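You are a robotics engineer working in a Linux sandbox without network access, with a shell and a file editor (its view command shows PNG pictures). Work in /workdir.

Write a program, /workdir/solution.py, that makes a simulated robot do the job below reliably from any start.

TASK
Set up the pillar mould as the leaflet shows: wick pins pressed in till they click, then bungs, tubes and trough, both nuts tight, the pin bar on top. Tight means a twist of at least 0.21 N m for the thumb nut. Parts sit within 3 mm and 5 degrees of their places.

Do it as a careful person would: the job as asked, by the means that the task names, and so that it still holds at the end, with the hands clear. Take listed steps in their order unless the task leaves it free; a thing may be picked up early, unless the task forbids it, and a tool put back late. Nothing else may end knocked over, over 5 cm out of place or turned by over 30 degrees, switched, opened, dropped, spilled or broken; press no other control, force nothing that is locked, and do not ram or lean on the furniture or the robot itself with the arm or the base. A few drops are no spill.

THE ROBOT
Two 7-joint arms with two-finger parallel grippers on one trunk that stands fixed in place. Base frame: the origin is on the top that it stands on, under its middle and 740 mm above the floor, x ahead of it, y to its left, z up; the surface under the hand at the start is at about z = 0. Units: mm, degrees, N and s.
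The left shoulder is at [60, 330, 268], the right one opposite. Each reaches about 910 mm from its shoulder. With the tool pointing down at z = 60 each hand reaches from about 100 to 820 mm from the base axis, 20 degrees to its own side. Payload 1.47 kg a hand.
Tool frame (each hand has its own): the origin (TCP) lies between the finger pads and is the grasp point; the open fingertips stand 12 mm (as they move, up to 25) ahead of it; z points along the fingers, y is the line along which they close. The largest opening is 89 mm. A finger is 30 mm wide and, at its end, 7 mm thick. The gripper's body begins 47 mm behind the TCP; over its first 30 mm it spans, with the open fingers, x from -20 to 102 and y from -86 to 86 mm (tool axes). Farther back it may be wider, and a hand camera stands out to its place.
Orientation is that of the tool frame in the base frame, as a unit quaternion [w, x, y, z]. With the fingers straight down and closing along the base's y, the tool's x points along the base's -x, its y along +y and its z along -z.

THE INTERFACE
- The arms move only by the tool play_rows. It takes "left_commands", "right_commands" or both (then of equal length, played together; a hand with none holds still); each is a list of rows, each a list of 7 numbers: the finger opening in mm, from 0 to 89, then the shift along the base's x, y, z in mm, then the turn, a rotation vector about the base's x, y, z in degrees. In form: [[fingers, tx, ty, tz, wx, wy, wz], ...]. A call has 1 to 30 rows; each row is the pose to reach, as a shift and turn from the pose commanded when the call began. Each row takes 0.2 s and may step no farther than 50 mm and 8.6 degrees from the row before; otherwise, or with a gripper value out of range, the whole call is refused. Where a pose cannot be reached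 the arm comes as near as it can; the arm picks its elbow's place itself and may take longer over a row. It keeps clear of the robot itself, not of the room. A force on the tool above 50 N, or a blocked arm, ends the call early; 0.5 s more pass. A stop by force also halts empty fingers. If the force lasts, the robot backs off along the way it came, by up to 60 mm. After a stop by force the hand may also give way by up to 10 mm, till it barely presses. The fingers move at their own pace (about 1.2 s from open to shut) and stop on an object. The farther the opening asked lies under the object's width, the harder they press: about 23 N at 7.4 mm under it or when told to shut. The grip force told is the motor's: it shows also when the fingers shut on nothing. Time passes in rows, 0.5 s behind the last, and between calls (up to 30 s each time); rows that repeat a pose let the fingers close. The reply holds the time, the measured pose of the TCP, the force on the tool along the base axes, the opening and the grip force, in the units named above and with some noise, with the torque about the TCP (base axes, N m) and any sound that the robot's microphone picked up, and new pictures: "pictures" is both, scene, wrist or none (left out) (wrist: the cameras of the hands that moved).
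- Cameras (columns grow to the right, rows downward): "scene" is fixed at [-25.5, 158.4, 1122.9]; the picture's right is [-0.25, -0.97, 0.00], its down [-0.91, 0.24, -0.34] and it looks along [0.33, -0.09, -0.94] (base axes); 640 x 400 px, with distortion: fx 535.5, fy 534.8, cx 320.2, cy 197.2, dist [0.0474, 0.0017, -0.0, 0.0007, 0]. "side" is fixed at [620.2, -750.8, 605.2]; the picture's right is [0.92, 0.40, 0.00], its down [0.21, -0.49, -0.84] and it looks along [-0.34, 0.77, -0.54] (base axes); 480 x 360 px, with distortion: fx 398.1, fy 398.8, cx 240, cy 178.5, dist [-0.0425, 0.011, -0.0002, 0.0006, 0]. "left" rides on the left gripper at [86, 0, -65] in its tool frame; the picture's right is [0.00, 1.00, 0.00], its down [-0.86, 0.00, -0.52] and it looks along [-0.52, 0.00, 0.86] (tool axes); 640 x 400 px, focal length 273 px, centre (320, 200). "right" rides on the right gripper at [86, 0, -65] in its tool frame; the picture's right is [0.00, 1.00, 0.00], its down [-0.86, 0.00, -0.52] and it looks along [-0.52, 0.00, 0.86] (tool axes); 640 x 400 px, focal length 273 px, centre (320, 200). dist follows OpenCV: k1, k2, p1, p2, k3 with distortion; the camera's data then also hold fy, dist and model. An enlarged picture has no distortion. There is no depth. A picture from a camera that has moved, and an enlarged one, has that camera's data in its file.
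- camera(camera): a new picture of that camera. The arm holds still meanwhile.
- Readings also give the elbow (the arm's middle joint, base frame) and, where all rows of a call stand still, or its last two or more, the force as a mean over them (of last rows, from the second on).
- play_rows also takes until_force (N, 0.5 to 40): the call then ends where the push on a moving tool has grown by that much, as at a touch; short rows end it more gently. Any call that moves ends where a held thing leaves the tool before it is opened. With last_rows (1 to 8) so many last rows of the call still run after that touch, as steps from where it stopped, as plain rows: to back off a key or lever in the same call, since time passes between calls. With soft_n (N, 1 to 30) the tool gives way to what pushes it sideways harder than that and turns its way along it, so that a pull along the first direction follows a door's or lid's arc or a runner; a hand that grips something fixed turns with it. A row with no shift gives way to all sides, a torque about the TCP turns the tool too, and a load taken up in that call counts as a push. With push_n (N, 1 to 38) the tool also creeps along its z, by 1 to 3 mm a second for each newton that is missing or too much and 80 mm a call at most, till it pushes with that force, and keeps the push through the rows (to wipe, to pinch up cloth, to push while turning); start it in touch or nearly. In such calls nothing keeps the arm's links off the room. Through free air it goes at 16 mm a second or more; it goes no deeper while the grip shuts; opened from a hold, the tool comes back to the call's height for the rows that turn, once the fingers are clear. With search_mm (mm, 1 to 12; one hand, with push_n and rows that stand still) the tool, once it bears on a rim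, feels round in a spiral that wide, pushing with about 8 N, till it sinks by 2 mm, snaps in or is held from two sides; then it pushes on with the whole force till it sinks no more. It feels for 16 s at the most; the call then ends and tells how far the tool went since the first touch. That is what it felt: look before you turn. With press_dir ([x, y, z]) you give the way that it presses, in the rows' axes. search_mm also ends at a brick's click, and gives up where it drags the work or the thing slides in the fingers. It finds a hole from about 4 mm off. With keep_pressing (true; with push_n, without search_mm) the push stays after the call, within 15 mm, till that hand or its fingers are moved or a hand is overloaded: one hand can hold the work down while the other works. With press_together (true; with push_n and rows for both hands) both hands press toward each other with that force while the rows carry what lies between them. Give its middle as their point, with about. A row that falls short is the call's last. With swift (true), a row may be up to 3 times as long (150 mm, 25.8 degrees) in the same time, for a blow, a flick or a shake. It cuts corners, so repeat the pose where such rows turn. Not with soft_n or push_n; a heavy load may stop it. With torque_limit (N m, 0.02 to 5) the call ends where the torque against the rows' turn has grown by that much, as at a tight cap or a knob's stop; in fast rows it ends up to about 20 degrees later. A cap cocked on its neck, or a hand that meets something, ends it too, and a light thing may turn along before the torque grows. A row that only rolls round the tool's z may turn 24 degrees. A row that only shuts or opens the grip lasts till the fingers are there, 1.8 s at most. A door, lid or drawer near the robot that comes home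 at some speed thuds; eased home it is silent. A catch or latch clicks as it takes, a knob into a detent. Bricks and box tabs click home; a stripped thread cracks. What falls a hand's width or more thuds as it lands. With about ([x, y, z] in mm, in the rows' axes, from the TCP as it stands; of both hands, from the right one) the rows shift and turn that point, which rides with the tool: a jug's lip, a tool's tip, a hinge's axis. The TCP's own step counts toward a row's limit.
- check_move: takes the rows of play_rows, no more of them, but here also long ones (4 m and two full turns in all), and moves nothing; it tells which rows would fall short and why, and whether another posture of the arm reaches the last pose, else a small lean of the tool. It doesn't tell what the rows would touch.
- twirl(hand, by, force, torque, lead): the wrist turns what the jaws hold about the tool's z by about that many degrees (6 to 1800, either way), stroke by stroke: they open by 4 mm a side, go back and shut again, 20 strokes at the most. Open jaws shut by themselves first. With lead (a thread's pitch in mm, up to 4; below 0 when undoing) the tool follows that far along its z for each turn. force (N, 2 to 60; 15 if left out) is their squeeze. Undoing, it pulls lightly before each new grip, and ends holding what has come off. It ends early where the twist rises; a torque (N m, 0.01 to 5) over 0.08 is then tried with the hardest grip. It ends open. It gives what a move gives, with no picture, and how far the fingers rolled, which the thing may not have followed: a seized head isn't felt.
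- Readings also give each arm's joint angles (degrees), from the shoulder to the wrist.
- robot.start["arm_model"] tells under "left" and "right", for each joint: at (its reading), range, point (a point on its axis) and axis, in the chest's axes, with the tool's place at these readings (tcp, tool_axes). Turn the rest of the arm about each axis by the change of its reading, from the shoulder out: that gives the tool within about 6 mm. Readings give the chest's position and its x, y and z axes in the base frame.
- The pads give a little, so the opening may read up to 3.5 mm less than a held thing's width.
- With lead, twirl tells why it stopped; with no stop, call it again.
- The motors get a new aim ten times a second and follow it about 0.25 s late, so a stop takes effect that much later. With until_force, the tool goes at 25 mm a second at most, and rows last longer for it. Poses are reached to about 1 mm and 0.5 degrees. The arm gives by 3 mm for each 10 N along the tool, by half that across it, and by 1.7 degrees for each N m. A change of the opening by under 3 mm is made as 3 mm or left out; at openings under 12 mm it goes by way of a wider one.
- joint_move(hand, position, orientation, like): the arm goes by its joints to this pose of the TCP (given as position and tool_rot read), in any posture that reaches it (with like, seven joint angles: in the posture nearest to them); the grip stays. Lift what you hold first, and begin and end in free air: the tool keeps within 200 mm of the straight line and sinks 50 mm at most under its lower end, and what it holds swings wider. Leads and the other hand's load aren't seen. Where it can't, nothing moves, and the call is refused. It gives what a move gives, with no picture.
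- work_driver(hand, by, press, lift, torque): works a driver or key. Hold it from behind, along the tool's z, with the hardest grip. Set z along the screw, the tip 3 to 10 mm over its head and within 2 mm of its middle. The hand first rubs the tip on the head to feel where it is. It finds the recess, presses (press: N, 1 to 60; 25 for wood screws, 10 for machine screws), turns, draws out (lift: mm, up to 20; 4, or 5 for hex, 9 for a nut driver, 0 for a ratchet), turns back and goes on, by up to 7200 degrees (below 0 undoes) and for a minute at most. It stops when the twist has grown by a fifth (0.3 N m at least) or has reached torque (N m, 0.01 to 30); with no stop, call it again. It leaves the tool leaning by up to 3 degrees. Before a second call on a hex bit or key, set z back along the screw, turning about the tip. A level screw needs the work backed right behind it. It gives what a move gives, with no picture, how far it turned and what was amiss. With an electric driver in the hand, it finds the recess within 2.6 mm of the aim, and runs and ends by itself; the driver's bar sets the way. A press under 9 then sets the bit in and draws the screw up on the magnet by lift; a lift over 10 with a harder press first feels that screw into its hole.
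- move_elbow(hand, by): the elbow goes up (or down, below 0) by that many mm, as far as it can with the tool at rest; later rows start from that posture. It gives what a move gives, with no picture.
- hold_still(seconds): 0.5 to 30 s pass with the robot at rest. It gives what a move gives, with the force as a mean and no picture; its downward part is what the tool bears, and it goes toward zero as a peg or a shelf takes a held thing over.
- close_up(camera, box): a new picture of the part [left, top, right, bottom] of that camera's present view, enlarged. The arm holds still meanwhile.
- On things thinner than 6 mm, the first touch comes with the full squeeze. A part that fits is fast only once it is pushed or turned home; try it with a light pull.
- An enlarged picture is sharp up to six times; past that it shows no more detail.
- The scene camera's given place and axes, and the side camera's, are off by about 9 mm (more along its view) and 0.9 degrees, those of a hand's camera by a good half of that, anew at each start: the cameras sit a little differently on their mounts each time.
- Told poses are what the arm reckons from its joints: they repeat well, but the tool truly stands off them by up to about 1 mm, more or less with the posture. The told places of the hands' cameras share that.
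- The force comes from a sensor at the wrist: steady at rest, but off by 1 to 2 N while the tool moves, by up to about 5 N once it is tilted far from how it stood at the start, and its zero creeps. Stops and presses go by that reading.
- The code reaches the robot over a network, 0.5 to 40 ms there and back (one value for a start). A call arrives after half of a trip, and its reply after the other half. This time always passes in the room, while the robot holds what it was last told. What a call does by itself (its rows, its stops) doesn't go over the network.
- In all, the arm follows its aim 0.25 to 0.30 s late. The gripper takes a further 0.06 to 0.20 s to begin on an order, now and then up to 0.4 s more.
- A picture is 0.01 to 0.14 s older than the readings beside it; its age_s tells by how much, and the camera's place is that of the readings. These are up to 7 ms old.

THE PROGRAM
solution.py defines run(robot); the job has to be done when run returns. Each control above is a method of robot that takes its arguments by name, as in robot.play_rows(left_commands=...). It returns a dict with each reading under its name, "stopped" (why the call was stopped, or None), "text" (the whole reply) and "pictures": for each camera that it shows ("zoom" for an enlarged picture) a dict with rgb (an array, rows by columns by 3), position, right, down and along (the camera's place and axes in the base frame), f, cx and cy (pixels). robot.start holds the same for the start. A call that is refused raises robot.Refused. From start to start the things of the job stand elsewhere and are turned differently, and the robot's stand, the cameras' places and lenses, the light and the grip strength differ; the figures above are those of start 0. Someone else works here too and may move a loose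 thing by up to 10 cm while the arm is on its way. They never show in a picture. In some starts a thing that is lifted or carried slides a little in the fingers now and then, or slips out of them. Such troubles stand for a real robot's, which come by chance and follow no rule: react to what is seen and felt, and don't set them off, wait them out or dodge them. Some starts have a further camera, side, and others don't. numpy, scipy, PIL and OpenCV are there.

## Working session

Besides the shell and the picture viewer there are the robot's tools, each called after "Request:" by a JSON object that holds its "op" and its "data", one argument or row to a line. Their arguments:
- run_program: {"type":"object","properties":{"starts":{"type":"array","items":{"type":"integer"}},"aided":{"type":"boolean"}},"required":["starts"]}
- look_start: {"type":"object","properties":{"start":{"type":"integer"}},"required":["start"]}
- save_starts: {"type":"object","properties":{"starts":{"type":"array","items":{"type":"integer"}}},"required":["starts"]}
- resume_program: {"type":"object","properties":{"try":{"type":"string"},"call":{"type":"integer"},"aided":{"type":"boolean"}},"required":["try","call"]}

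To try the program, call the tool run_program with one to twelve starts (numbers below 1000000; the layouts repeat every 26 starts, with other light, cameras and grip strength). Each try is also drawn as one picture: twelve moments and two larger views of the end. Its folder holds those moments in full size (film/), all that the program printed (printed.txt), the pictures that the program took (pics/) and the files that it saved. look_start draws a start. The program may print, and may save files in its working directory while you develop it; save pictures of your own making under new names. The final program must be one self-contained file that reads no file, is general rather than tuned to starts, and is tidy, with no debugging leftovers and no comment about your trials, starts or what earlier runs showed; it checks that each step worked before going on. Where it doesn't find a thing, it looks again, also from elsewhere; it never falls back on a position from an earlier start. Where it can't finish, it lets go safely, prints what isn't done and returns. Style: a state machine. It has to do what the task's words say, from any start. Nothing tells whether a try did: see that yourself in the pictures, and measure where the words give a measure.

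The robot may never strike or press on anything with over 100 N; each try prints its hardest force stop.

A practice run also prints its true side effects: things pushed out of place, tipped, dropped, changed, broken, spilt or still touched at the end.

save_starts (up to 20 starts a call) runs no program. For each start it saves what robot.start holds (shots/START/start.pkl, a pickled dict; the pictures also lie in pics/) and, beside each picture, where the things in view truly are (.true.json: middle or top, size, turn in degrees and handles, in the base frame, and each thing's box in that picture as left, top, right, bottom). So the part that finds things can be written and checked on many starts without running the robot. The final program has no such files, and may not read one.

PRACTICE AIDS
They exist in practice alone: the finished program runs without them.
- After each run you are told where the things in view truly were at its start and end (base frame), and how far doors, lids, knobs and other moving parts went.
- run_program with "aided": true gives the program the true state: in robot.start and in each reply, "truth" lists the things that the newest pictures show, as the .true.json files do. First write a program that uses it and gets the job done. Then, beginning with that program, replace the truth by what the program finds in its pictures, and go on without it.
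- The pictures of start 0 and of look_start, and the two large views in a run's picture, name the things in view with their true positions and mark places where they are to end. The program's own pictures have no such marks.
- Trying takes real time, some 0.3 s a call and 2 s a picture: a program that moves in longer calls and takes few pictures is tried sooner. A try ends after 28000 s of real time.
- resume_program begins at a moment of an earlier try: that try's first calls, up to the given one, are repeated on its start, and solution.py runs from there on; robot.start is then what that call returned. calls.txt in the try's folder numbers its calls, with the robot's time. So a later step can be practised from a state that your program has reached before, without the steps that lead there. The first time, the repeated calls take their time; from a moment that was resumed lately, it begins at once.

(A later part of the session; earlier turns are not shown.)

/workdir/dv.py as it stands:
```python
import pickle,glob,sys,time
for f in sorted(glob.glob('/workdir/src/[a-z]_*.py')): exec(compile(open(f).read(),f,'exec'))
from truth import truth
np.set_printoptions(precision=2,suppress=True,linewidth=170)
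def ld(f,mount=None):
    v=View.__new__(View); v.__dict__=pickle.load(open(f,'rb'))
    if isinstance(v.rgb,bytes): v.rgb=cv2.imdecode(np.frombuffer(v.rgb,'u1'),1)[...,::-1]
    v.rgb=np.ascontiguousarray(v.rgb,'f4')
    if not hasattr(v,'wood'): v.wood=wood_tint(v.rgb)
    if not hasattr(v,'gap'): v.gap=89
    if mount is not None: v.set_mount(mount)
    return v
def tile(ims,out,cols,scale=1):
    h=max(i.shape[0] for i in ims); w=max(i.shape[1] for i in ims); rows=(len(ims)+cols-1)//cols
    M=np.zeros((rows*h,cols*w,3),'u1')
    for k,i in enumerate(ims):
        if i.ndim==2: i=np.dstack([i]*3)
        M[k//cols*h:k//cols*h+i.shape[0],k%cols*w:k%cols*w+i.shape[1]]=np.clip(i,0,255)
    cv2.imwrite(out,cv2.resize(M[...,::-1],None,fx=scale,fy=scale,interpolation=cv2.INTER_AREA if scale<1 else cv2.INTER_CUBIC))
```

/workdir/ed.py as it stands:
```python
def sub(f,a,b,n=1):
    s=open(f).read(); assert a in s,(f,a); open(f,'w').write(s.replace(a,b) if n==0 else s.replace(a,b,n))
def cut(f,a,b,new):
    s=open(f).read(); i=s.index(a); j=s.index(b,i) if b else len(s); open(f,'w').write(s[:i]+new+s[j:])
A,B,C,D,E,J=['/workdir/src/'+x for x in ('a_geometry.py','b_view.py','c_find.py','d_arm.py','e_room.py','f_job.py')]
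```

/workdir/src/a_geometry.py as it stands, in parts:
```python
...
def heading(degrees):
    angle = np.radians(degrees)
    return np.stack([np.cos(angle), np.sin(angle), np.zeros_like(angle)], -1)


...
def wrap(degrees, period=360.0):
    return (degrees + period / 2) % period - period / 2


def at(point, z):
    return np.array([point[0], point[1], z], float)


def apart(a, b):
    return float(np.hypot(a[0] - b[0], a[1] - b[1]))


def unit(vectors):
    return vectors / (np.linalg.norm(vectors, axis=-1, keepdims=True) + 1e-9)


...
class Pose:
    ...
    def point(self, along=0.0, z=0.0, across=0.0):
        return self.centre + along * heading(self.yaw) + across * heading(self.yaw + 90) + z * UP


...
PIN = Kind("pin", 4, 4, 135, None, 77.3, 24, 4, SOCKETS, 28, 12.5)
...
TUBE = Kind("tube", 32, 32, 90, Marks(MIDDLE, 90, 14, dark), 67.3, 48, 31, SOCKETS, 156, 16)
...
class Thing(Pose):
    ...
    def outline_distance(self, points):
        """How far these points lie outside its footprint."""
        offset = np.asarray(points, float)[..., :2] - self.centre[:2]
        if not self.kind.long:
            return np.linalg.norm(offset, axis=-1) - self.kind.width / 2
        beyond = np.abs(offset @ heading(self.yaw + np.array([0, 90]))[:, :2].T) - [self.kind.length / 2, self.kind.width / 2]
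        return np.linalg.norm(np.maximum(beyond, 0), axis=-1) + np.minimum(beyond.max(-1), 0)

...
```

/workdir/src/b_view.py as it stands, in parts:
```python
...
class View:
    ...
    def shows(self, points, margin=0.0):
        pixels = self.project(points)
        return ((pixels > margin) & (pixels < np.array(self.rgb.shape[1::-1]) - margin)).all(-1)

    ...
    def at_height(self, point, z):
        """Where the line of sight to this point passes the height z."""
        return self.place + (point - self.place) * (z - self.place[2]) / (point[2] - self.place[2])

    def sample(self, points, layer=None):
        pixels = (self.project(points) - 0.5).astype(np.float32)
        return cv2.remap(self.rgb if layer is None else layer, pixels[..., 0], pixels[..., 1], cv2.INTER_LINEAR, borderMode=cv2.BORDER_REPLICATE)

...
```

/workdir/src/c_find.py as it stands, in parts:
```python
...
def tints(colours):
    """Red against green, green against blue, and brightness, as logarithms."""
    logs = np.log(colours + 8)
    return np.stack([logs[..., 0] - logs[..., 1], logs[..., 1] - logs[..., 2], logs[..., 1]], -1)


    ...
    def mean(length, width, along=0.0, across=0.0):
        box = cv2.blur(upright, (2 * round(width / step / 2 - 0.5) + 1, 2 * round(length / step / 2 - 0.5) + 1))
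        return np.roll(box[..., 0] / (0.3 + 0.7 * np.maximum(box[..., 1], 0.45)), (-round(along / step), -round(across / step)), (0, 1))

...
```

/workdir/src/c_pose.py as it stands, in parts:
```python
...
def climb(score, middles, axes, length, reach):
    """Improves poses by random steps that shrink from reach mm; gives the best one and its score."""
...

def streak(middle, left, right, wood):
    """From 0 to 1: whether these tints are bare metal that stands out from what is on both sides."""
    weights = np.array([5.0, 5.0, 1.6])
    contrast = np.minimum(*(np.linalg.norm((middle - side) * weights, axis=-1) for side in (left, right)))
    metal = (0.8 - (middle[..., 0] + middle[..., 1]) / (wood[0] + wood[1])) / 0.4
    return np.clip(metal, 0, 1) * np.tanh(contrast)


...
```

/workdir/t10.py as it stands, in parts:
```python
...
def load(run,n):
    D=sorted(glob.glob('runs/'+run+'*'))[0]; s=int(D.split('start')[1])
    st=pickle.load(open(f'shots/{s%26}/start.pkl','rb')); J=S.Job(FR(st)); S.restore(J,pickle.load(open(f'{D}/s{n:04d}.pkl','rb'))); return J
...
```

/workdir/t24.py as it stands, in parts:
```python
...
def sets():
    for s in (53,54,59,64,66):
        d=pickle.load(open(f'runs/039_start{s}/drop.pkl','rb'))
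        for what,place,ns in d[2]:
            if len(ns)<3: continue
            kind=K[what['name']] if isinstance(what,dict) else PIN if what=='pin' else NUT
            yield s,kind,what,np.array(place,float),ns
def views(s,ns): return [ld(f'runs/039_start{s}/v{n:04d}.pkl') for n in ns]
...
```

View /workdir/m.png

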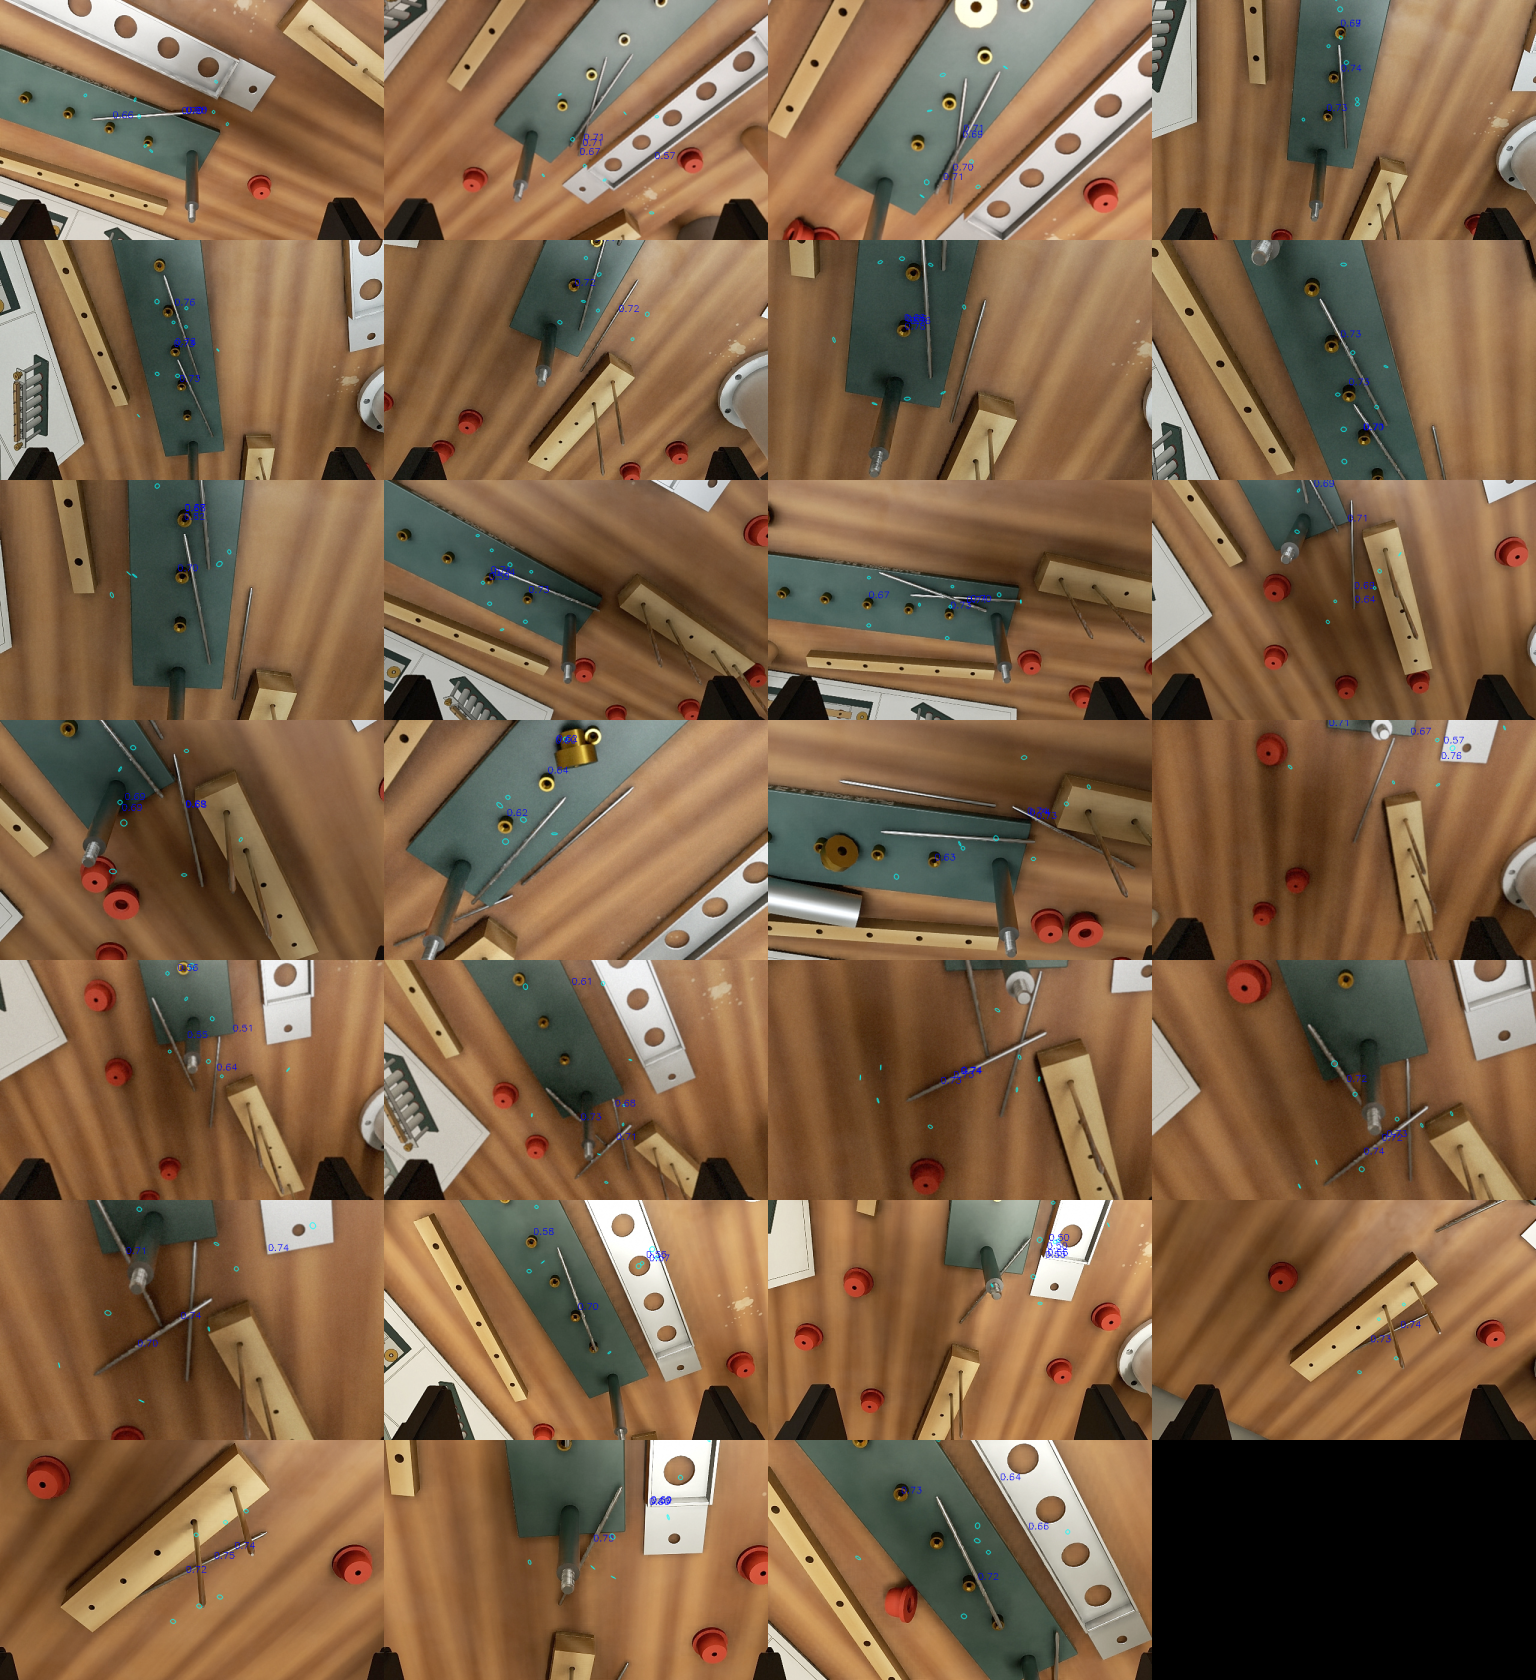

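```bash
cd /workdir && kill -- -$(cat /tmp/bash_jobs.1000/40dc913d21b3/pid) 2>/dev/null; sed -i 's/kind\.length/kind.height/g' src/c_pose.py && timeout 200 python3 t24.py tube; cp m.png q1.png
```

```text
53 283 ([406.0, -311.0, 16.0], 90) 7.8s
       [ 405.3 -309.4   22.9] tilt 94 yaw 31  0.84
       [ 491.1 -226.9    9.3] tilt 119 yaw 88  0.64
       [ 499.9 -275.8   30.6] tilt 156 yaw -170  0.64
       [ 492.9 -255.5   33.2] tilt 21 yaw 106  0.58
53 302 ([284.0, -369.0, 16.0], 90) 7.3s
       [ 283.2 -367.8   23.6] tilt 92 yaw 81  0.89
       [ 392.5 -309.1    1.7] tilt 127 yaw 49  0.74
       [ 345.5 -294.9   24.2] tilt 157 yaw 75  0.62
       [ 376.3 -324.6   28.5] tilt 31 yaw 60  0.59
54 294 ([492.0, -160.0, 16.0], 90) 7.4s
       [ 492.8 -164.    19. ] tilt 82 yaw 99  0.94
       [524.7  -6.1  17.9] tilt 71 yaw 80  0.60
       [541.7 -11.7  -2.2] tilt 91 yaw 34  0.56
       [543.9 -36.3  48.8] tilt 27 yaw 59  0.53
54 305 ([192.0, 124.0, 16.0], 90) 7.7s
       [183.3  36.1  24.2] tilt 70 yaw 89  0.61
       [138.6 172.2  29. ] tilt 41 yaw -16  0.58
       [124.6 191.8  12.5] tilt 37 yaw 25  0.57
       [134.3 199.7  35.1] tilt 131 yaw 144  0.57
59 305 ([267.0, -453.0, 16.0], 90) 7.5s
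       [ 268.3 -451.7   23.9] tilt 91 yaw 30  0.92
59 329 ([399.0, -119.0, 20.0], 95) 9.8s
       [ 398.5 -117.2   24.5] tilt 89 yaw 77  0.89
       [ 494.3 -178.7    9. ] tilt 65 yaw 97  0.68
       [305.6 -88.5  35.3] tilt 38 yaw 101  0.67
       [ 528.4 -129.    33.6] tilt 30 yaw 152  0.63
59 351 ([402.0, -360.0, 16.0], 90) 8.7s
       [ 403.9 -357.7   22.6] tilt 89 yaw 117  0.91
       [ 285.1 -444.    32. ] tilt 140 yaw 63  0.73
       [ 270.9 -440.4   12.4] tilt 81 yaw -158  0.72
       [ 490.4 -253.8   10.3] tilt 75 yaw 83  0.66
64 276 ([277.0, -87.0, 30.0], 87) 8.5s
       [282.2 -87.   21.3] tilt 82 yaw 43  0.75
       [ 356.7 -174.4   23.8] tilt 104 yaw 130  0.73
       [ 345.2 -185.2    4.5] tilt 75 yaw 134  0.72
       [295.4 -72.4  29.8] tilt 65 yaw 44  0.70
64 285 ([361.0, -180.0, 28.0], 91) 12.8s
       [ 363.7 -177.5   36.4] tilt 92 yaw 126  0.86
       [ 325.9 -160.4   40.3] tilt 44 yaw 100  0.62
       [ 252.3 -104.9   11.8] tilt 136 yaw 129  0.54
       [ 270.3 -118.7   46.1] tilt 128 yaw 132  0.51
66 307 ([302.0, -159.0, 16.0], 90) 7.6s
       [ 301.3 -158.7   21.1] tilt 91 yaw 169  0.95
       [322.6 -49.5  98.3] tilt 35 yaw 138  0.58
       [ 343.3 -105.    23.8] tilt 146 yaw 129  0.54
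       [299.4 -77.1  32.2] tilt 36 yaw 110  0.50
66 338 ([457.0, -309.0, 16.0], 90) 7.3s
       [ 457.9 -310.6   21.5] tilt 88 yaw 163  0.95
```

```bash
cd /workdir && cat > t25.py <<'F'
from t24 import *
ims=[]
for s,kind,what,place,ns in sets():
    if kind is not TUBE: continue
    m=np.array(what['centre']); a=heading(what['yaw']+90.)
    for v in views(s,ns):
        n=unit(np.cross(a,m-v.place))
        g=m+np.arange(-62,62,.6)[None,:,None]*a+np.arange(-28,28,.6)[:,None,None]*n
        im=255*(v.sample(g)/255)**.8; im[[20,73],::6]=(0,255,255); ims.append(im)
tile(ims,'m.png',6,1.2)
F
python3 t25.py
```

```text
(no output)
```

View /workdir/m.png

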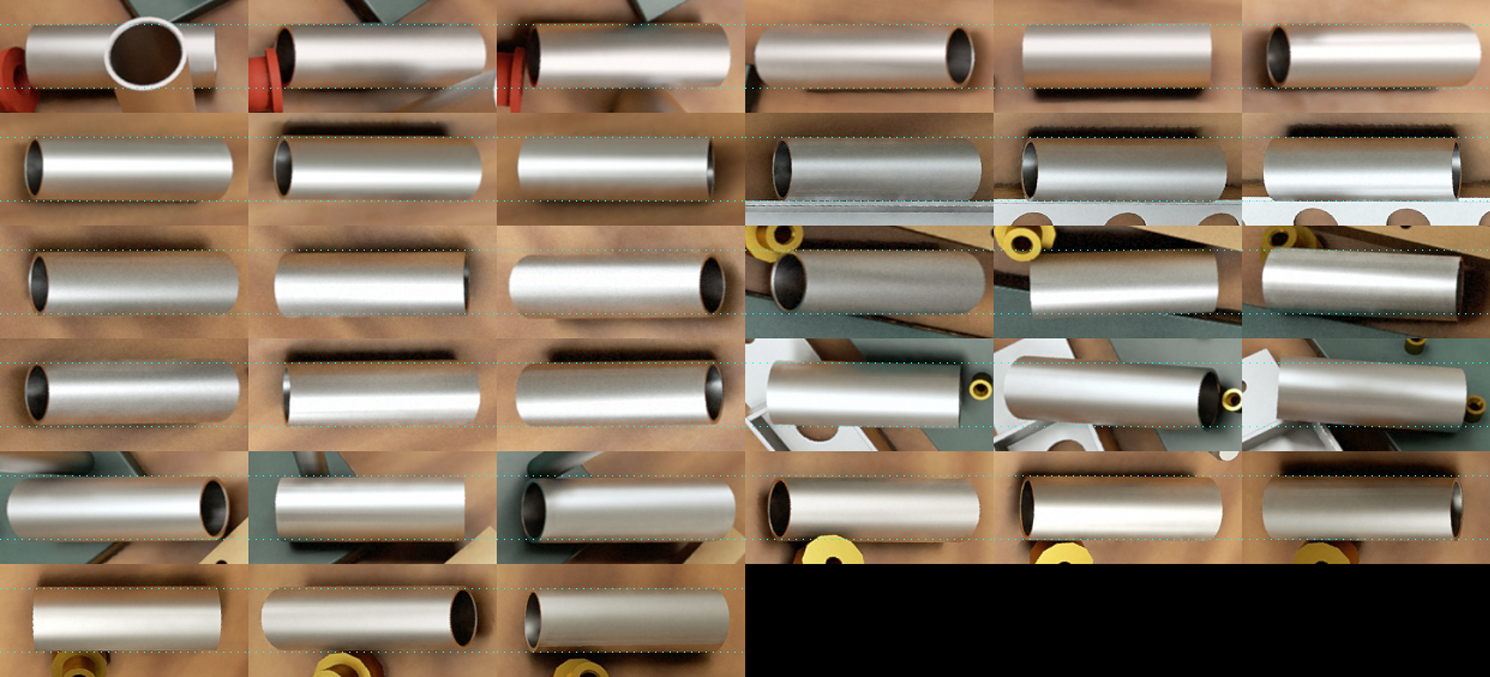

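```bash
cd /workdir && timeout 500 python3 t24.py pin
```

```text
53 78 pin 11.6s
       [300.7 -39.4  13.4] tilt 89 yaw 121  0.79
       [193.  -43.1  14.7] tilt 90 yaw 89  0.64
       [288.5 -14.5  10.1] tilt 90 yaw 92  0.47
       [290.5 -66.4   9.6] tilt 90 yaw 91  0.46
53 106 pin 10.4s
       [300.7 -40.9  12.2] tilt 90 yaw 120  0.74
       [302.2 -54.4  16.2] tilt 88 yaw 102  0.72
       [192.4 -42.3  14. ] tilt 90 yaw 89  0.56
       [ 189.5 -190.1   12.8] tilt 86 yaw 89  0.45
53 327 ([304.0, -55.0, 17.0], 93) 9.7s
       [302.4 -53.6  16.8] tilt 87 yaw 102  0.81
       [301.1 -41.5  13.3] tilt 90 yaw 120  0.78
       [191.3 -44.6  12.5] tilt 92 yaw 90  0.57
       [ 190.6 -104.8   13.1] tilt 90 yaw 89  0.51
54 86 pin 14.6s
       [341.9 309.1  12.1] tilt 90 yaw 106  0.75
       [404.6 276.8  -1.2] tilt 89 yaw 92  0.46
       [399.7 343.1  10.5] tilt 90 yaw 93  0.43
       [350.5 407.9   9.6] tilt 91 yaw 3  0.40
54 110 pin 10.1s
       [349.7 209.3  12.1] tilt 90 yaw 102  0.76
       [341.8 309.4  13.2] tilt 89 yaw 105  0.74
       [311.7 336.1   9.1] tilt 89 yaw 92  0.46
       [400.1 343.3   9.2] tilt 89 yaw 94  0.42
54 134 pin 9.7s
       [294.1 362.6   3. ] tilt 91 yaw 92  0.79
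       [341.6 312.8  14.4] tilt 90 yaw 106  0.70
       [336.6 333.9  32.1] tilt 67 yaw 104  0.53
       [354.1 273.3  26.6] tilt 120 yaw 110  0.47
54 325 ([294.0, 360.0, 2.0], 90) 8.2s
       [342.1 310.1  12.1] tilt 91 yaw 106  0.78
       [293.9 359.8   2.1] tilt 90 yaw 91  0.77
       [357.9 251.1   7.1] tilt 77 yaw 105  0.54
       [361.6 224.3  40.7] tilt 95 yaw 103  0.48
54 334 ([351.0, 206.0, 14.0], 90) 8.3s
       [350.2 209.3  12.7] tilt 89 yaw 101  0.77
       [341.3 311.   13.7] tilt 89 yaw 106  0.71
       [295.1 309.6   2.6] tilt 92 yaw 92  0.50
       [405.1 233.2   8.7] tilt 91 yaw 93  0.41
54 343 ([343.0, 308.0, 14.0], 90) 8.1s
       [341.4 310.9  12.9] tilt 90 yaw 105  0.73
       [293.7 360.1   2.2] tilt 90 yaw 91  0.73
       [349.1 210.3  10.6] tilt 87 yaw 101  0.69
       [408.6 188.   -1.9] tilt 88 yaw 91  0.47
59 80 pin 12.9s
       [312.9   9.7  13.2] tilt 89 yaw 97  0.78
       [378.6   6.9   9.4] tilt 90 yaw 91  0.45
       [ 290.2 -116.     8.8] tilt 93 yaw 90  0.42
       [378.8 -15.3   9.2] tilt 90 yaw 91  0.40
59 107 pin 13.3s
       [310.9   8.6  13.4] tilt 90 yaw 95  0.76
       [303.7 -47.   16.5] tilt 85 yaw 77  0.68
       [378.9   6.7   8.8] tilt 90 yaw 90  0.48
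       [505.1   0.   23. ] tilt 71 yaw 77  0.48
59 133 pin 9.8s
       [302.2 116.5   2.2] tilt 91 yaw 70  0.83
       [307.1 -15.8   1.4] tilt 80 yaw 88  0.47
       [306.5  50.8  11.7] tilt 81 yaw 95  0.46
       [322.9  11.3  30.8] tilt 86 yaw 68  0.46
59 362 ([302.0, 116.0, 2.0], 90) 8.5s
       [302.1 115.2   2.1] tilt 91 yaw 70  0.80
       [310.1  10.4  13.3] tilt 91 yaw 95  0.63
       [299.6  19.4  41.8] tilt 96 yaw 91  0.58
       [300.4  55.4  29. ] tilt 111 yaw 89  0.47
59 373 ([280.0, -30.0, 2.0], 90) 9.7s
       [278.4 -31.4   1.4] tilt 89 yaw 88  0.90
       [309.   11.9  13. ] tilt 90 yaw 94  0.80
       [294.5  96.    2.2] tilt 89 yaw 70  0.51
       [377.7 -64.8  10.9] tilt 93 yaw 91  0.38
59 384 ([310.0, 9.0, 14.0], 90) 8.4s
       [279.5 -30.7   1.5] tilt 90 yaw 89  0.87
       [310.2   9.6  12.6] tilt 90 yaw 94  0.82
       [302.  114.1   1.3] tilt 90 yaw 70  0.70
       [ 384.2 -140.3    6.2] tilt 97 yaw 80  0.58
64 84 pin 11.7s
       [314.2 243.6   3.8] tilt 91 yaw 77  0.81
       [304.3 168.4   5.3] tilt 90 yaw -0  0.40
       [195.  127.2   2.7] tilt 87 yaw 90  0.34
       [310.  130.6  45.1] tilt 126 yaw 50  0.27
64 109 pin 12.4s
       [312.3 242.9   0.5] tilt 90 yaw 77  0.77
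       [350.5 177.5  12.3] tilt 99 yaw 99  0.69
       [199.7 120.5  17.8] tilt 94 yaw 93  0.54
       [197.8  40.4  13.4] tilt 92 yaw 92  0.53
64 135 pin 11.5s
       [347.2 253.6   6.5] tilt 93 yaw 29  0.82
       [195.8  77.6  12.7] tilt 92 yaw 92  0.65
       [312.  243.1   0.7] tilt 90 yaw 77  0.65
       [350.6 176.5  13.2] tilt 100 yaw 100  0.64
64 296 ([352.0, 257.0, 4.0], 92) 9.6s
       [351.5 255.7   5.5] tilt 92 yaw 28  0.93
       [312.9 240.9   1.5] tilt 91 yaw 78  0.78
       [348.8 187.1  10.2] tilt 97 yaw 98  0.67
       [352.9 136.3   1.8] tilt 79 yaw 94  0.57
64 305 ([350.0, 181.0, 13.0], 81) 8.8s
       [351.1 255.8   5.5] tilt 93 yaw 29  0.85
       [311.8 241.3   0.7] tilt 90 yaw 78  0.76
       [349.8 182.7  12.4] tilt 98 yaw 99  0.70
       [344.2 170.2   8.5] tilt 91 yaw 0  0.33
64 314 ([313.0, 243.0, 2.0], 90) 8.9s
       [350.9 255.8   5.4] tilt 92 yaw 28  0.83
       [311.9 240.3   0.8] tilt 89 yaw 77  0.79
       [350.3 182.3  12.2] tilt 98 yaw 100  0.73
       [358.  144.8  13.3] tilt 96 yaw 103  0.56
66 85 pin 10.7s
       [314.9 107.   18.7] tilt 86 yaw 83  0.82
       [212.4 153.2  17.2] tilt 90 yaw 90  0.68
       [211.6  42.2  16.9] tilt 88 yaw 88  0.59
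       [548.5 204.6  30.5] tilt 105 yaw 57  0.42
66 109 pin 12.8s
       [309.  264.8  11.3] tilt 99 yaw 65  0.68
       [208.8 163.9  13.2] tilt 86 yaw 88  0.57
       [267.8 227.   11.2] tilt 84 yaw 6  0.38
       [308.4 194.9  53.6] tilt 99 yaw 78  0.36
66 132 pin 10.0s
       [298.  462.    1.7] tilt 90 yaw 67  0.70
       [321.4 292.    6.5] tilt 96 yaw 65  0.53
       [330.9 312.6   3. ] tilt 98 yaw 65  0.47
       [358.2 225.3  18.9] tilt 101 yaw 144  0.40
66 349 ([299.0, 462.0, 2.0], 90) 6.9s
       [297.3 461.    1.3] tilt 90 yaw 67  0.73
       [278.9 418.    1.3] tilt 90 yaw 67  0.44
       [317.  285.2  -1.4] tilt 85 yaw 64  0.30
       [268.6 393.2   1.7] tilt 91 yaw 68  0.28
66 358 ([310.0, 266.0, 11.0], 82) 8.6s
       [309.3 264.8  10.8] tilt 98 yaw 65  0.76
       [217.  156.7  22.8] tilt 99 yaw 98  0.60
       [214.2 221.8  13.6] tilt 82 yaw 84  0.44
       [269.4 222.2   6.4] tilt 89 yaw -0  0.42
66 367 ([315.0, 105.0, 19.0], 95) 8.9s
       [314.8 104.2  17.5] tilt 86 yaw 84  0.85
       [252.4 115.7  63.3] tilt 88 yaw 89  0.60
       [210.9 107.8  15.3] tilt 90 yaw 90  0.59
       [304.5 253.2  12.8] tilt 97 yaw 65  0.52
```

```bash
cd /workdir && cat > t26.py <<'F'
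from t24 import *
ims=[]; poses={}
for s,kind,what,place,ns in sets():
    if kind is not PIN or what=='pin': continue
    V=views(s,ns); m=np.array(what['centre'],float)
    axes=np.array([[*(heading(float(y))[:2]*np.cos(t)),np.sin(t)] for y in np.arange(0,180,2) for t in np.radians([-8,-4,0,4,8])])
    sc=partial(streak_score,PIN,V); M=np.tile(m,(len(axes),1)); b=np.argsort(-sc(M,axes,0))[:6]
    m,a,val=climb(sc,M[b],axes[b],135,1.5); poses[s,ns[0]]=(m,a)
    row=[]
    for v in V:
        n=unit(np.cross(a,m-v.place))
        g=m+np.r_[-76:-48:.2,-6:6:.2,48:76:.2][None,:,None]*a+np.arange(-7,7,.2)[:,None,None]*n
        im=255*(v.sample(g)/255)**.8; im[:,[140,200]]=0; im[:8,[42,297]]=(0,255,255); ims.append(im)
pickle.dump(poses,open('pinposes.pkl','wb'))
tile(ims,'m.png',3,1.3)
F
timeout 200 python3 t26.py
```

```text
(no output)
```

View /workdir/m.png

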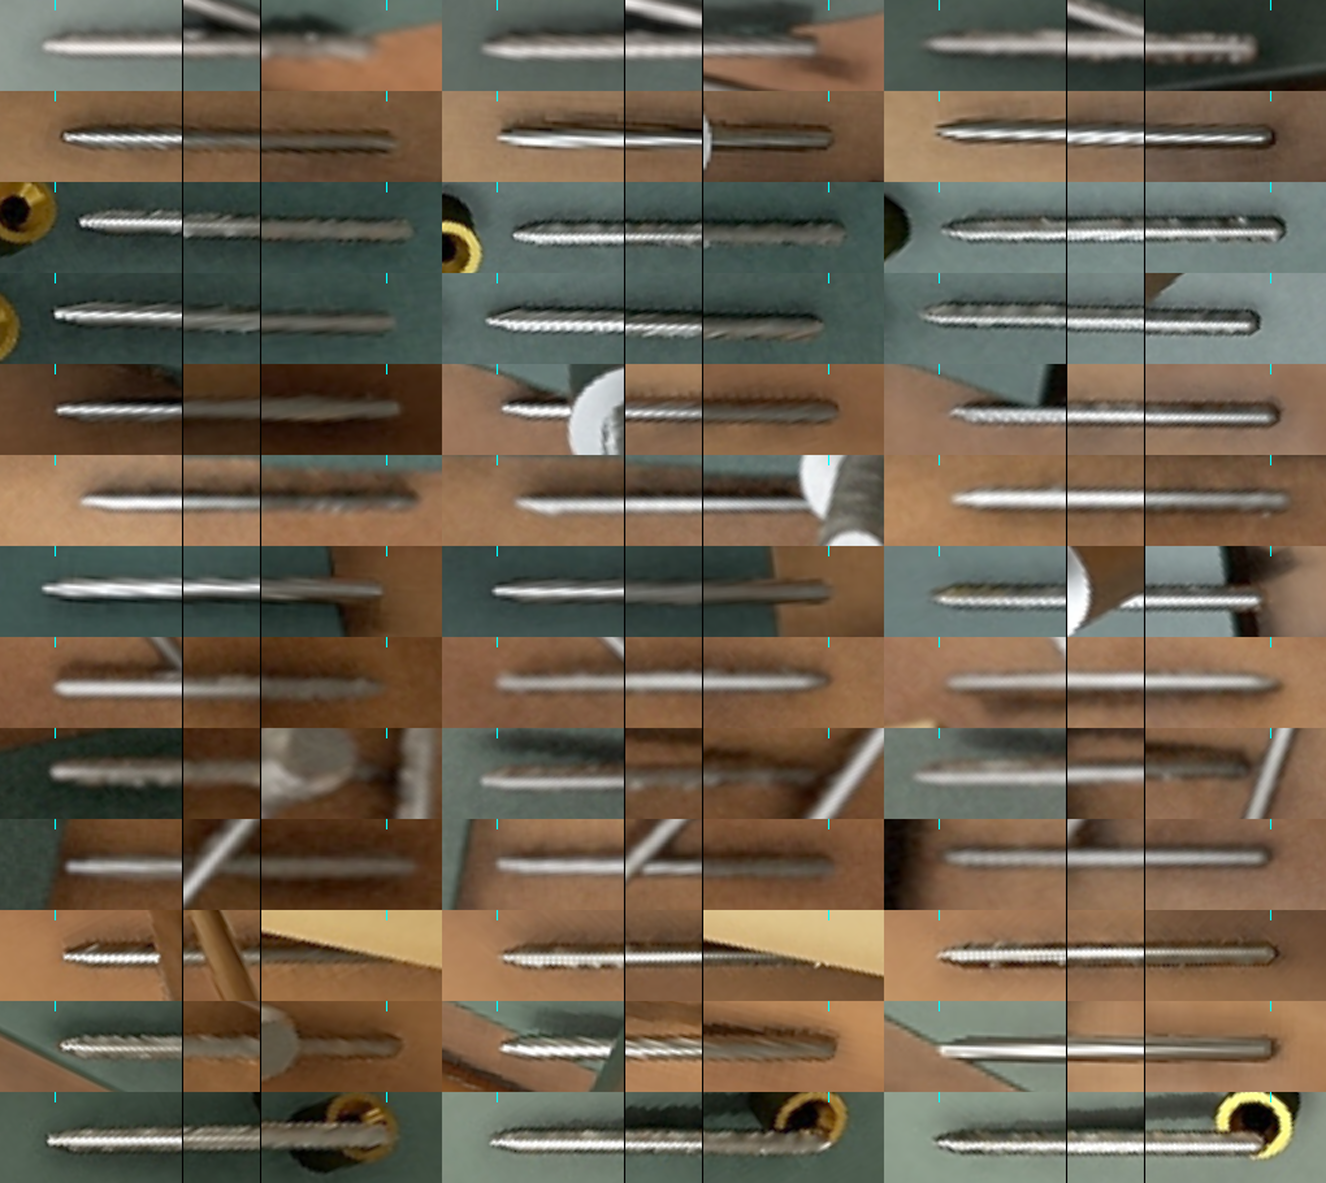

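```bash
cd /workdir && python3 - <<'F'
from ed import *
P='/workdir/src/c_pose.py'
cut(P,'def streak(',None,'''def unlike(one, other):
    """How far apart two tints are; 1 is a plain difference."""
    return np.linalg.norm((one - other) * [5.0, 5.0, 1.6], axis=-1)


def streak(kind, middle, left, right, wood):
    """From 0 to 1: whether these tints are bare metal that stands out from what is on both sides."""
    metal = np.clip((0.8 - (middle[..., 0] + middle[..., 1]) / (wood[0] + wood[1])) / 0.4, 0, 1)
    if kind is PIN:
        return metal * np.tanh(np.minimum(unlike(middle, left), unlike(middle, right)))
    return metal * np.prod([np.tanh(np.maximum((middle - side) @ [0, -2.5, 2.5], 0)) for side in (left, right)], 0) ** 0.5


def rod_score(kind, views, middles, axes, blur):
    """How well a pin or tube in these poses follows an even streak of bare metal that stops at both ends."""
    radius, half = kind.width / 2, kind.height / 2
    stations = np.r_[np.linspace(2 + blur - half, half - 2 - blur, 16), -half - 2 - blur, half + 2 + blur, -half - 9, half + 9]
    line, scores = middles[:, None] + stations[:, None] * axes[:, None], []
    for view in views:
        across = unit(np.cross(axes, middles - view.place))[:, None]
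        face = np.cross(axes[:, None], across)
        left, right = (tints(view.sample(line + way * FLANKS[kind] * across)) for way in (-1, 1))
        lanes = np.array([tints(view.sample(line + radius * (share * across + np.sqrt(1 - share ** 2) * face))) for share in (-0.4, 0, 0.4)])
        found = streak(kind, lanes, left, right, view.wood).mean(0)
        if kind is PIN:
            scores.append(found[:, :16].mean(1) + 0.15 * (found[:, [0, 15]].mean(1) - 3 * found[:, 16:].mean(1)))
        else:
            even = np.exp(-1.5 * unlike(lanes[:, :, :16], np.median(lanes[:, :, :16], axis=2, keepdims=True)).mean(0))
            ends = np.tanh(unlike(lanes[:, :, [0, 15]], lanes[:, :, 16:18])) * even[:, [0, 15]]
            scores.append(0.7 * (found[:, :16] * even).mean(1) + 0.4 * ends.mean((0, 2)))
    lowest = middles[:, 2] - half * np.abs(axes[:, 2]) - radius * np.hypot(axes[:, 0], axes[:, 1])
    return 0.7 * np.mean(scores, 0) + 0.3 * np.min(scores, 0) + 0.03 * np.minimum(lowest + 0.5, 0)


def streaks_in(view, kind, centre, half):
    """Where this picture, laid flat, shows streaks as long as a pin or tube: their ends, the likeliest first."""
    step, count, found = FLANKS[kind] / 4, round(kind.height / 4), []
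    along, across = np.arange(-half, half, 4.0), np.arange(-half, half, step)
    for yaw in np.arange(0, 180, 1.5 if kind is PIN else 6):
        places = at(centre, 12) + along[:, None, None] * heading(yaw) + across[None, :, None] * heading(yaw + 90)
        tint = tints(cv2.blur(view.sample(places), (1, 3)))
        layer = streak(kind, tint, np.roll(tint, 4, 1), np.roll(tint, -4, 1), view.wood) * view.shows(places)
        score = 2.5 * cv2.blur(layer, (3, count)) - 2.25 * cv2.blur(layer, (3, count * 3 // 2))
        peaks = (score == maximum_filter(score, (count, 9))) & (score > 0.15)
        found += [(value, place, yaw) for value, place in zip(score[peaks], places[peaks])]
    kept = []
    for _, place, yaw in sorted(found, key=lambda one: -one[0]):
        if all(abs(wrap(yaw - way, 180)) > 12 or apart(place, other) > 0.4 * kind.height for other, way in kept):
            kept.append((place, yaw))
    return [place + np.outer([-0.5, 0.5], kind.height * heading(yaw)) for place, yaw in kept[:4]]


def find_rods(kind, views, centre, half):
    """Pins or tubes that lie round centre, as (middle, axis, score)."""
    score, found = partial(rod_score, kind, views), []
    heights = np.array(list(product(np.r_[0:30:2.0, 30:70:4.0] + kind.width / 2, repeat=2)))
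    for view in views:
        for ends in streaks_in(view, kind, centre, half + kind.height / 2):
            first, second = (view.at_height(end, z[:, None]) for end, z in zip(ends, heights.T))
            middles, axes = (first + second) / 2, unit(second - first)
            best = np.argsort(-score(middles, axes, 5))[:6]
            found.append(climb(score, middles[best], axes[best], kind.height, 2 + kind.width / 6))
    return found


def pointedness(view, end, outward):
    """From -1 to 1: whether the pin's end that this picture shows is blunt or comes to a point."""
    along, across = np.arange(-16, 6, 0.25), np.arange(-5, 5.1, 0.2)
    patch = tints(view.sample(end + along[:, None, None] * outward + across[:, None] * unit(np.cross(outward, end - view.place))))
    patch = (patch - np.linspace(patch[:, :4].mean(1), patch[:, -4:].mean(1), len(across), axis=1)) * [3.0, 3.0, 1.6]
    shaft = patch[along < -8].mean(0)
    weight = np.linalg.norm(shaft, axis=-1) ** 2
    middle, misfits = across @ weight / weight.sum(), []
    for taper in (1.3, 5.0):
        errors = []
        for tip in np.arange(-4, 4, 0.25):
            width = np.interp(tip - along, [-0.4, 0, taper], [0.01, 0.3, 1])
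            model = np.stack([np.interp(middle + (across - middle) / width[:, None], across, part, 0, 0) for part in shaft.T], -1)
            errors.append(((patch - model * (width > 0.02)[:, None, None])[along > -8] ** 2).sum())
        misfits.append(min(errors))
    return (misfits[0] - misfits[1]) / sum(misfits)
''')
sub(P,'BORES =','FLANKS = {PIN: 3.6, TUBE: 15.5}\nBORES =')
F
cat > t27.py <<'F'
from t24 import *
poses=pickle.load(open('pinposes.pkl','rb'))
for s,kind,what,place,ns in sets():
    if kind is not PIN or what=='pin': continue
    V=views(s,ns); m,a=poses[s,ns[0]]
    m,a,val=climb(partial(rod_score,PIN,V),np.tile(m,(4,1)),np.tile(a,(4,1)),135,2.5)
    p=np.array([[pointedness(v,m+w*67.5*a,w*a) for v in V] for w in (-1,1)])
    print(s,ns[0],what['centre'],m.round(1),'%.1f %.2f'%(np.degrees(np.arccos(a[2])),val),p[0],p[1],'%.2f'%(p[0]-p[1]).sum())
F
timeout 200 python3 t27.py; timeout 300 python3 t24.py tube
```

```text
53 327 [304.0, -55.0, 17.0] [302.5 -55.3  16.9] 87.7 0.90 [0.05 0.13 0.16] [ 0.    0.03 -0.06] 0.37
54 325 [294.0, 360.0, 2.0] [293.8 359.9   2.6] 89.9 0.85 [0.05 0.06 0.1 ] [-0.14 -0.25 -0.14] 0.75
54 334 [351.0, 206.0, 14.0] [350.2 207.6  13.7] 90.6 0.87 [-0.    0.05  0.01] [-0.16 -0.18 -0.15] 0.57
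54 343 [343.0, 308.0, 14.0] [341.6 309.3  12.5] 89.2 0.76 [ 0.    0.1  -0.14] [-0.16 -0.27 -0.15] 0.53
59 362 [302.0, 116.0, 2.0] [301.8 114.7   2.8] 90.5 0.90 [ 0.06 -0.03 -0.05] [ 0.11 -0.22 -0.16] 0.26
59 373 [280.0, -30.0, 2.0] [278.4 -29.1   2.1] 89.9 1.03 [ 0.03 -0.01  0.18] [-0.07  0.1  -0.15] 0.32
59 384 [310.0, 9.0, 14.0] [309.7   9.8  12.2] 89.7 0.85 [ 0.21  0.04 -0.07] [ 0.01  0.06 -0.01] 0.13
64 296 [352.0, 257.0, 4.0] [352.7 256.5   6.2] 91.7 1.00 [-0.31 -0.2   0.07] [0.05 0.09 0.01] -0.59
64 305 [350.0, 181.0, 13.0] [350.  179.6  13.1] 98.4 0.78 [0.01 0.03 0.07] [-0.01  0.    0.01] 0.11
64 314 [313.0, 243.0, 2.0] [313.  242.7   2.2] 90.5 0.84 [-0.04 -0.1  -0.11] [-0.07 -0.15 -0.13] 0.10
66 349 [299.0, 462.0, 2.0] [298.3 463.2   2.1] 89.9 0.81 [ 0.02  0.09 -0.03] [ 0.06  0.01 -0.2 ] 0.20
66 358 [310.0, 266.0, 11.0] [309.3 265.2  11.1] 98.2 0.80 [ 0.01  0.03 -0.02] [ 0.04  0.06 -0.07] -0.02
66 367 [315.0, 105.0, 19.0] [314.5 104.4  17.8] 84.9 0.92 [ 0.28 -0.11 -0.12] [-0.01  0.   -0.01] 0.06
53 283 ([406.0, -311.0, 16.0], 90) 7.6s
       [ 405.9 -310.5   18.6] tilt 90 yaw 34  0.74
       [ 484.1 -216.5   20.5] tilt 91 yaw 85  0.34
       [ 406.8 -320.7   51. ] tilt 148 yaw 95  0.32
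       [ 517.4 -277.2   53. ] tilt 144 yaw 171  0.32
53 302 ([284.0, -369.0, 16.0], 90) 5.7s
       [ 282.7 -369.5   17.5] tilt 90 yaw 80  0.91
       [ 386.6 -312.9   44.8] tilt 138 yaw 62  0.29
       [ 377.4 -334.8   33.7] tilt 116 yaw 47  0.27
       [ 215.7 -255.4   47.3] tilt 20 yaw 146  0.21
54 294 ([492.0, -160.0, 16.0], 90) 5.7s
       [ 491.6 -160.9   18.6] tilt 90 yaw 101  0.93
       [505.6 -29.4  37.8] tilt 124 yaw 65  0.19
       [574.1 -76.6  67.7] tilt 75 yaw 7  0.15
       [488.6 -38.4  61.1] tilt 95 yaw -176  0.09
54 305 ([192.0, 124.0, 16.0], 90) 5.9s
       [192.8 124.2  18.2] tilt 90 yaw 103  0.72
       [178.6  15.5  29.9] tilt 81 yaw 70  0.33
       [163.2  55.8  34.5] tilt 118 yaw 122  0.32
       [209.1  44.2  46.5] tilt 147 yaw 163  0.26
59 305 ([267.0, -453.0, 16.0], 90) 6.5s
       [ 267.4 -449.2   16. ] tilt 90 yaw 32  0.93
       [ 255.6 -450.3   51.6] tilt 171 yaw -40  0.23
       [ 215.9 -505.4   70.6] tilt 151 yaw 75  0.22
59 329 ([399.0, -119.0, 20.0], 95) 5.9s
       [ 399.3 -118.2   20.5] tilt 94 yaw 80  0.92
       [ 483.8 -167.1   20.6] tilt 90 yaw 90  0.39
       [ 486.7 -188.8   17.9] tilt 89 yaw 87  0.37
       [495.8 -79.9  19.5] tilt 88 yaw 82  0.29
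59 351 ([402.0, -360.0, 16.0], 90) 6.9s
       [ 400.9 -359.5   16.7] tilt 91 yaw 114  0.87
       [ 271.1 -445.6   30.7] tilt 108 yaw -173  0.31
       [ 482.2 -240.7   24.1] tilt 99 yaw 86  0.26
       [ 519.1 -297.4   20.8] tilt 96 yaw 165  0.21
64 276 ([277.0, -87.0, 30.0], 87) 7.8s
       [277.1 -87.4  32.4] tilt 93 yaw 35  0.79
       [239.   13.7  88.3] tilt 20 yaw 147  0.42
       [ 362.4 -173.4   36.2] tilt 119 yaw 140  0.41
       [212.3 -63.3  17.1] tilt 88 yaw 91  0.31
64 285 ([361.0, -180.0, 28.0], 91) 7.2s
       [ 362.2 -179.8   29.7] tilt 89 yaw 125  0.93
       [ 299.4 -108.2   68.6] tilt 128 yaw 89  0.32
       [ 261.3 -120.    49.6] tilt 134 yaw 139  0.26
       [ 244.8 -155.6   32.4] tilt 71 yaw 11  0.18
66 307 ([302.0, -159.0, 16.0], 90) 6.4s
       [ 301.8 -161.5   16.6] tilt 91 yaw 167  0.86
       [319.1 -89.   47.1] tilt 28 yaw 17  0.37
       [326.9 -53.   48.3] tilt 133 yaw 114  0.30
       [362.6 -56.9  15.5] tilt 90 yaw 91  0.26
66 338 ([457.0, -309.0, 16.0], 90) 6.6s
       [ 457.3 -310.1   16.6] tilt 91 yaw 163  0.90
       [ 443.6 -330.3   57.9] tilt 112 yaw -4  0.27
```

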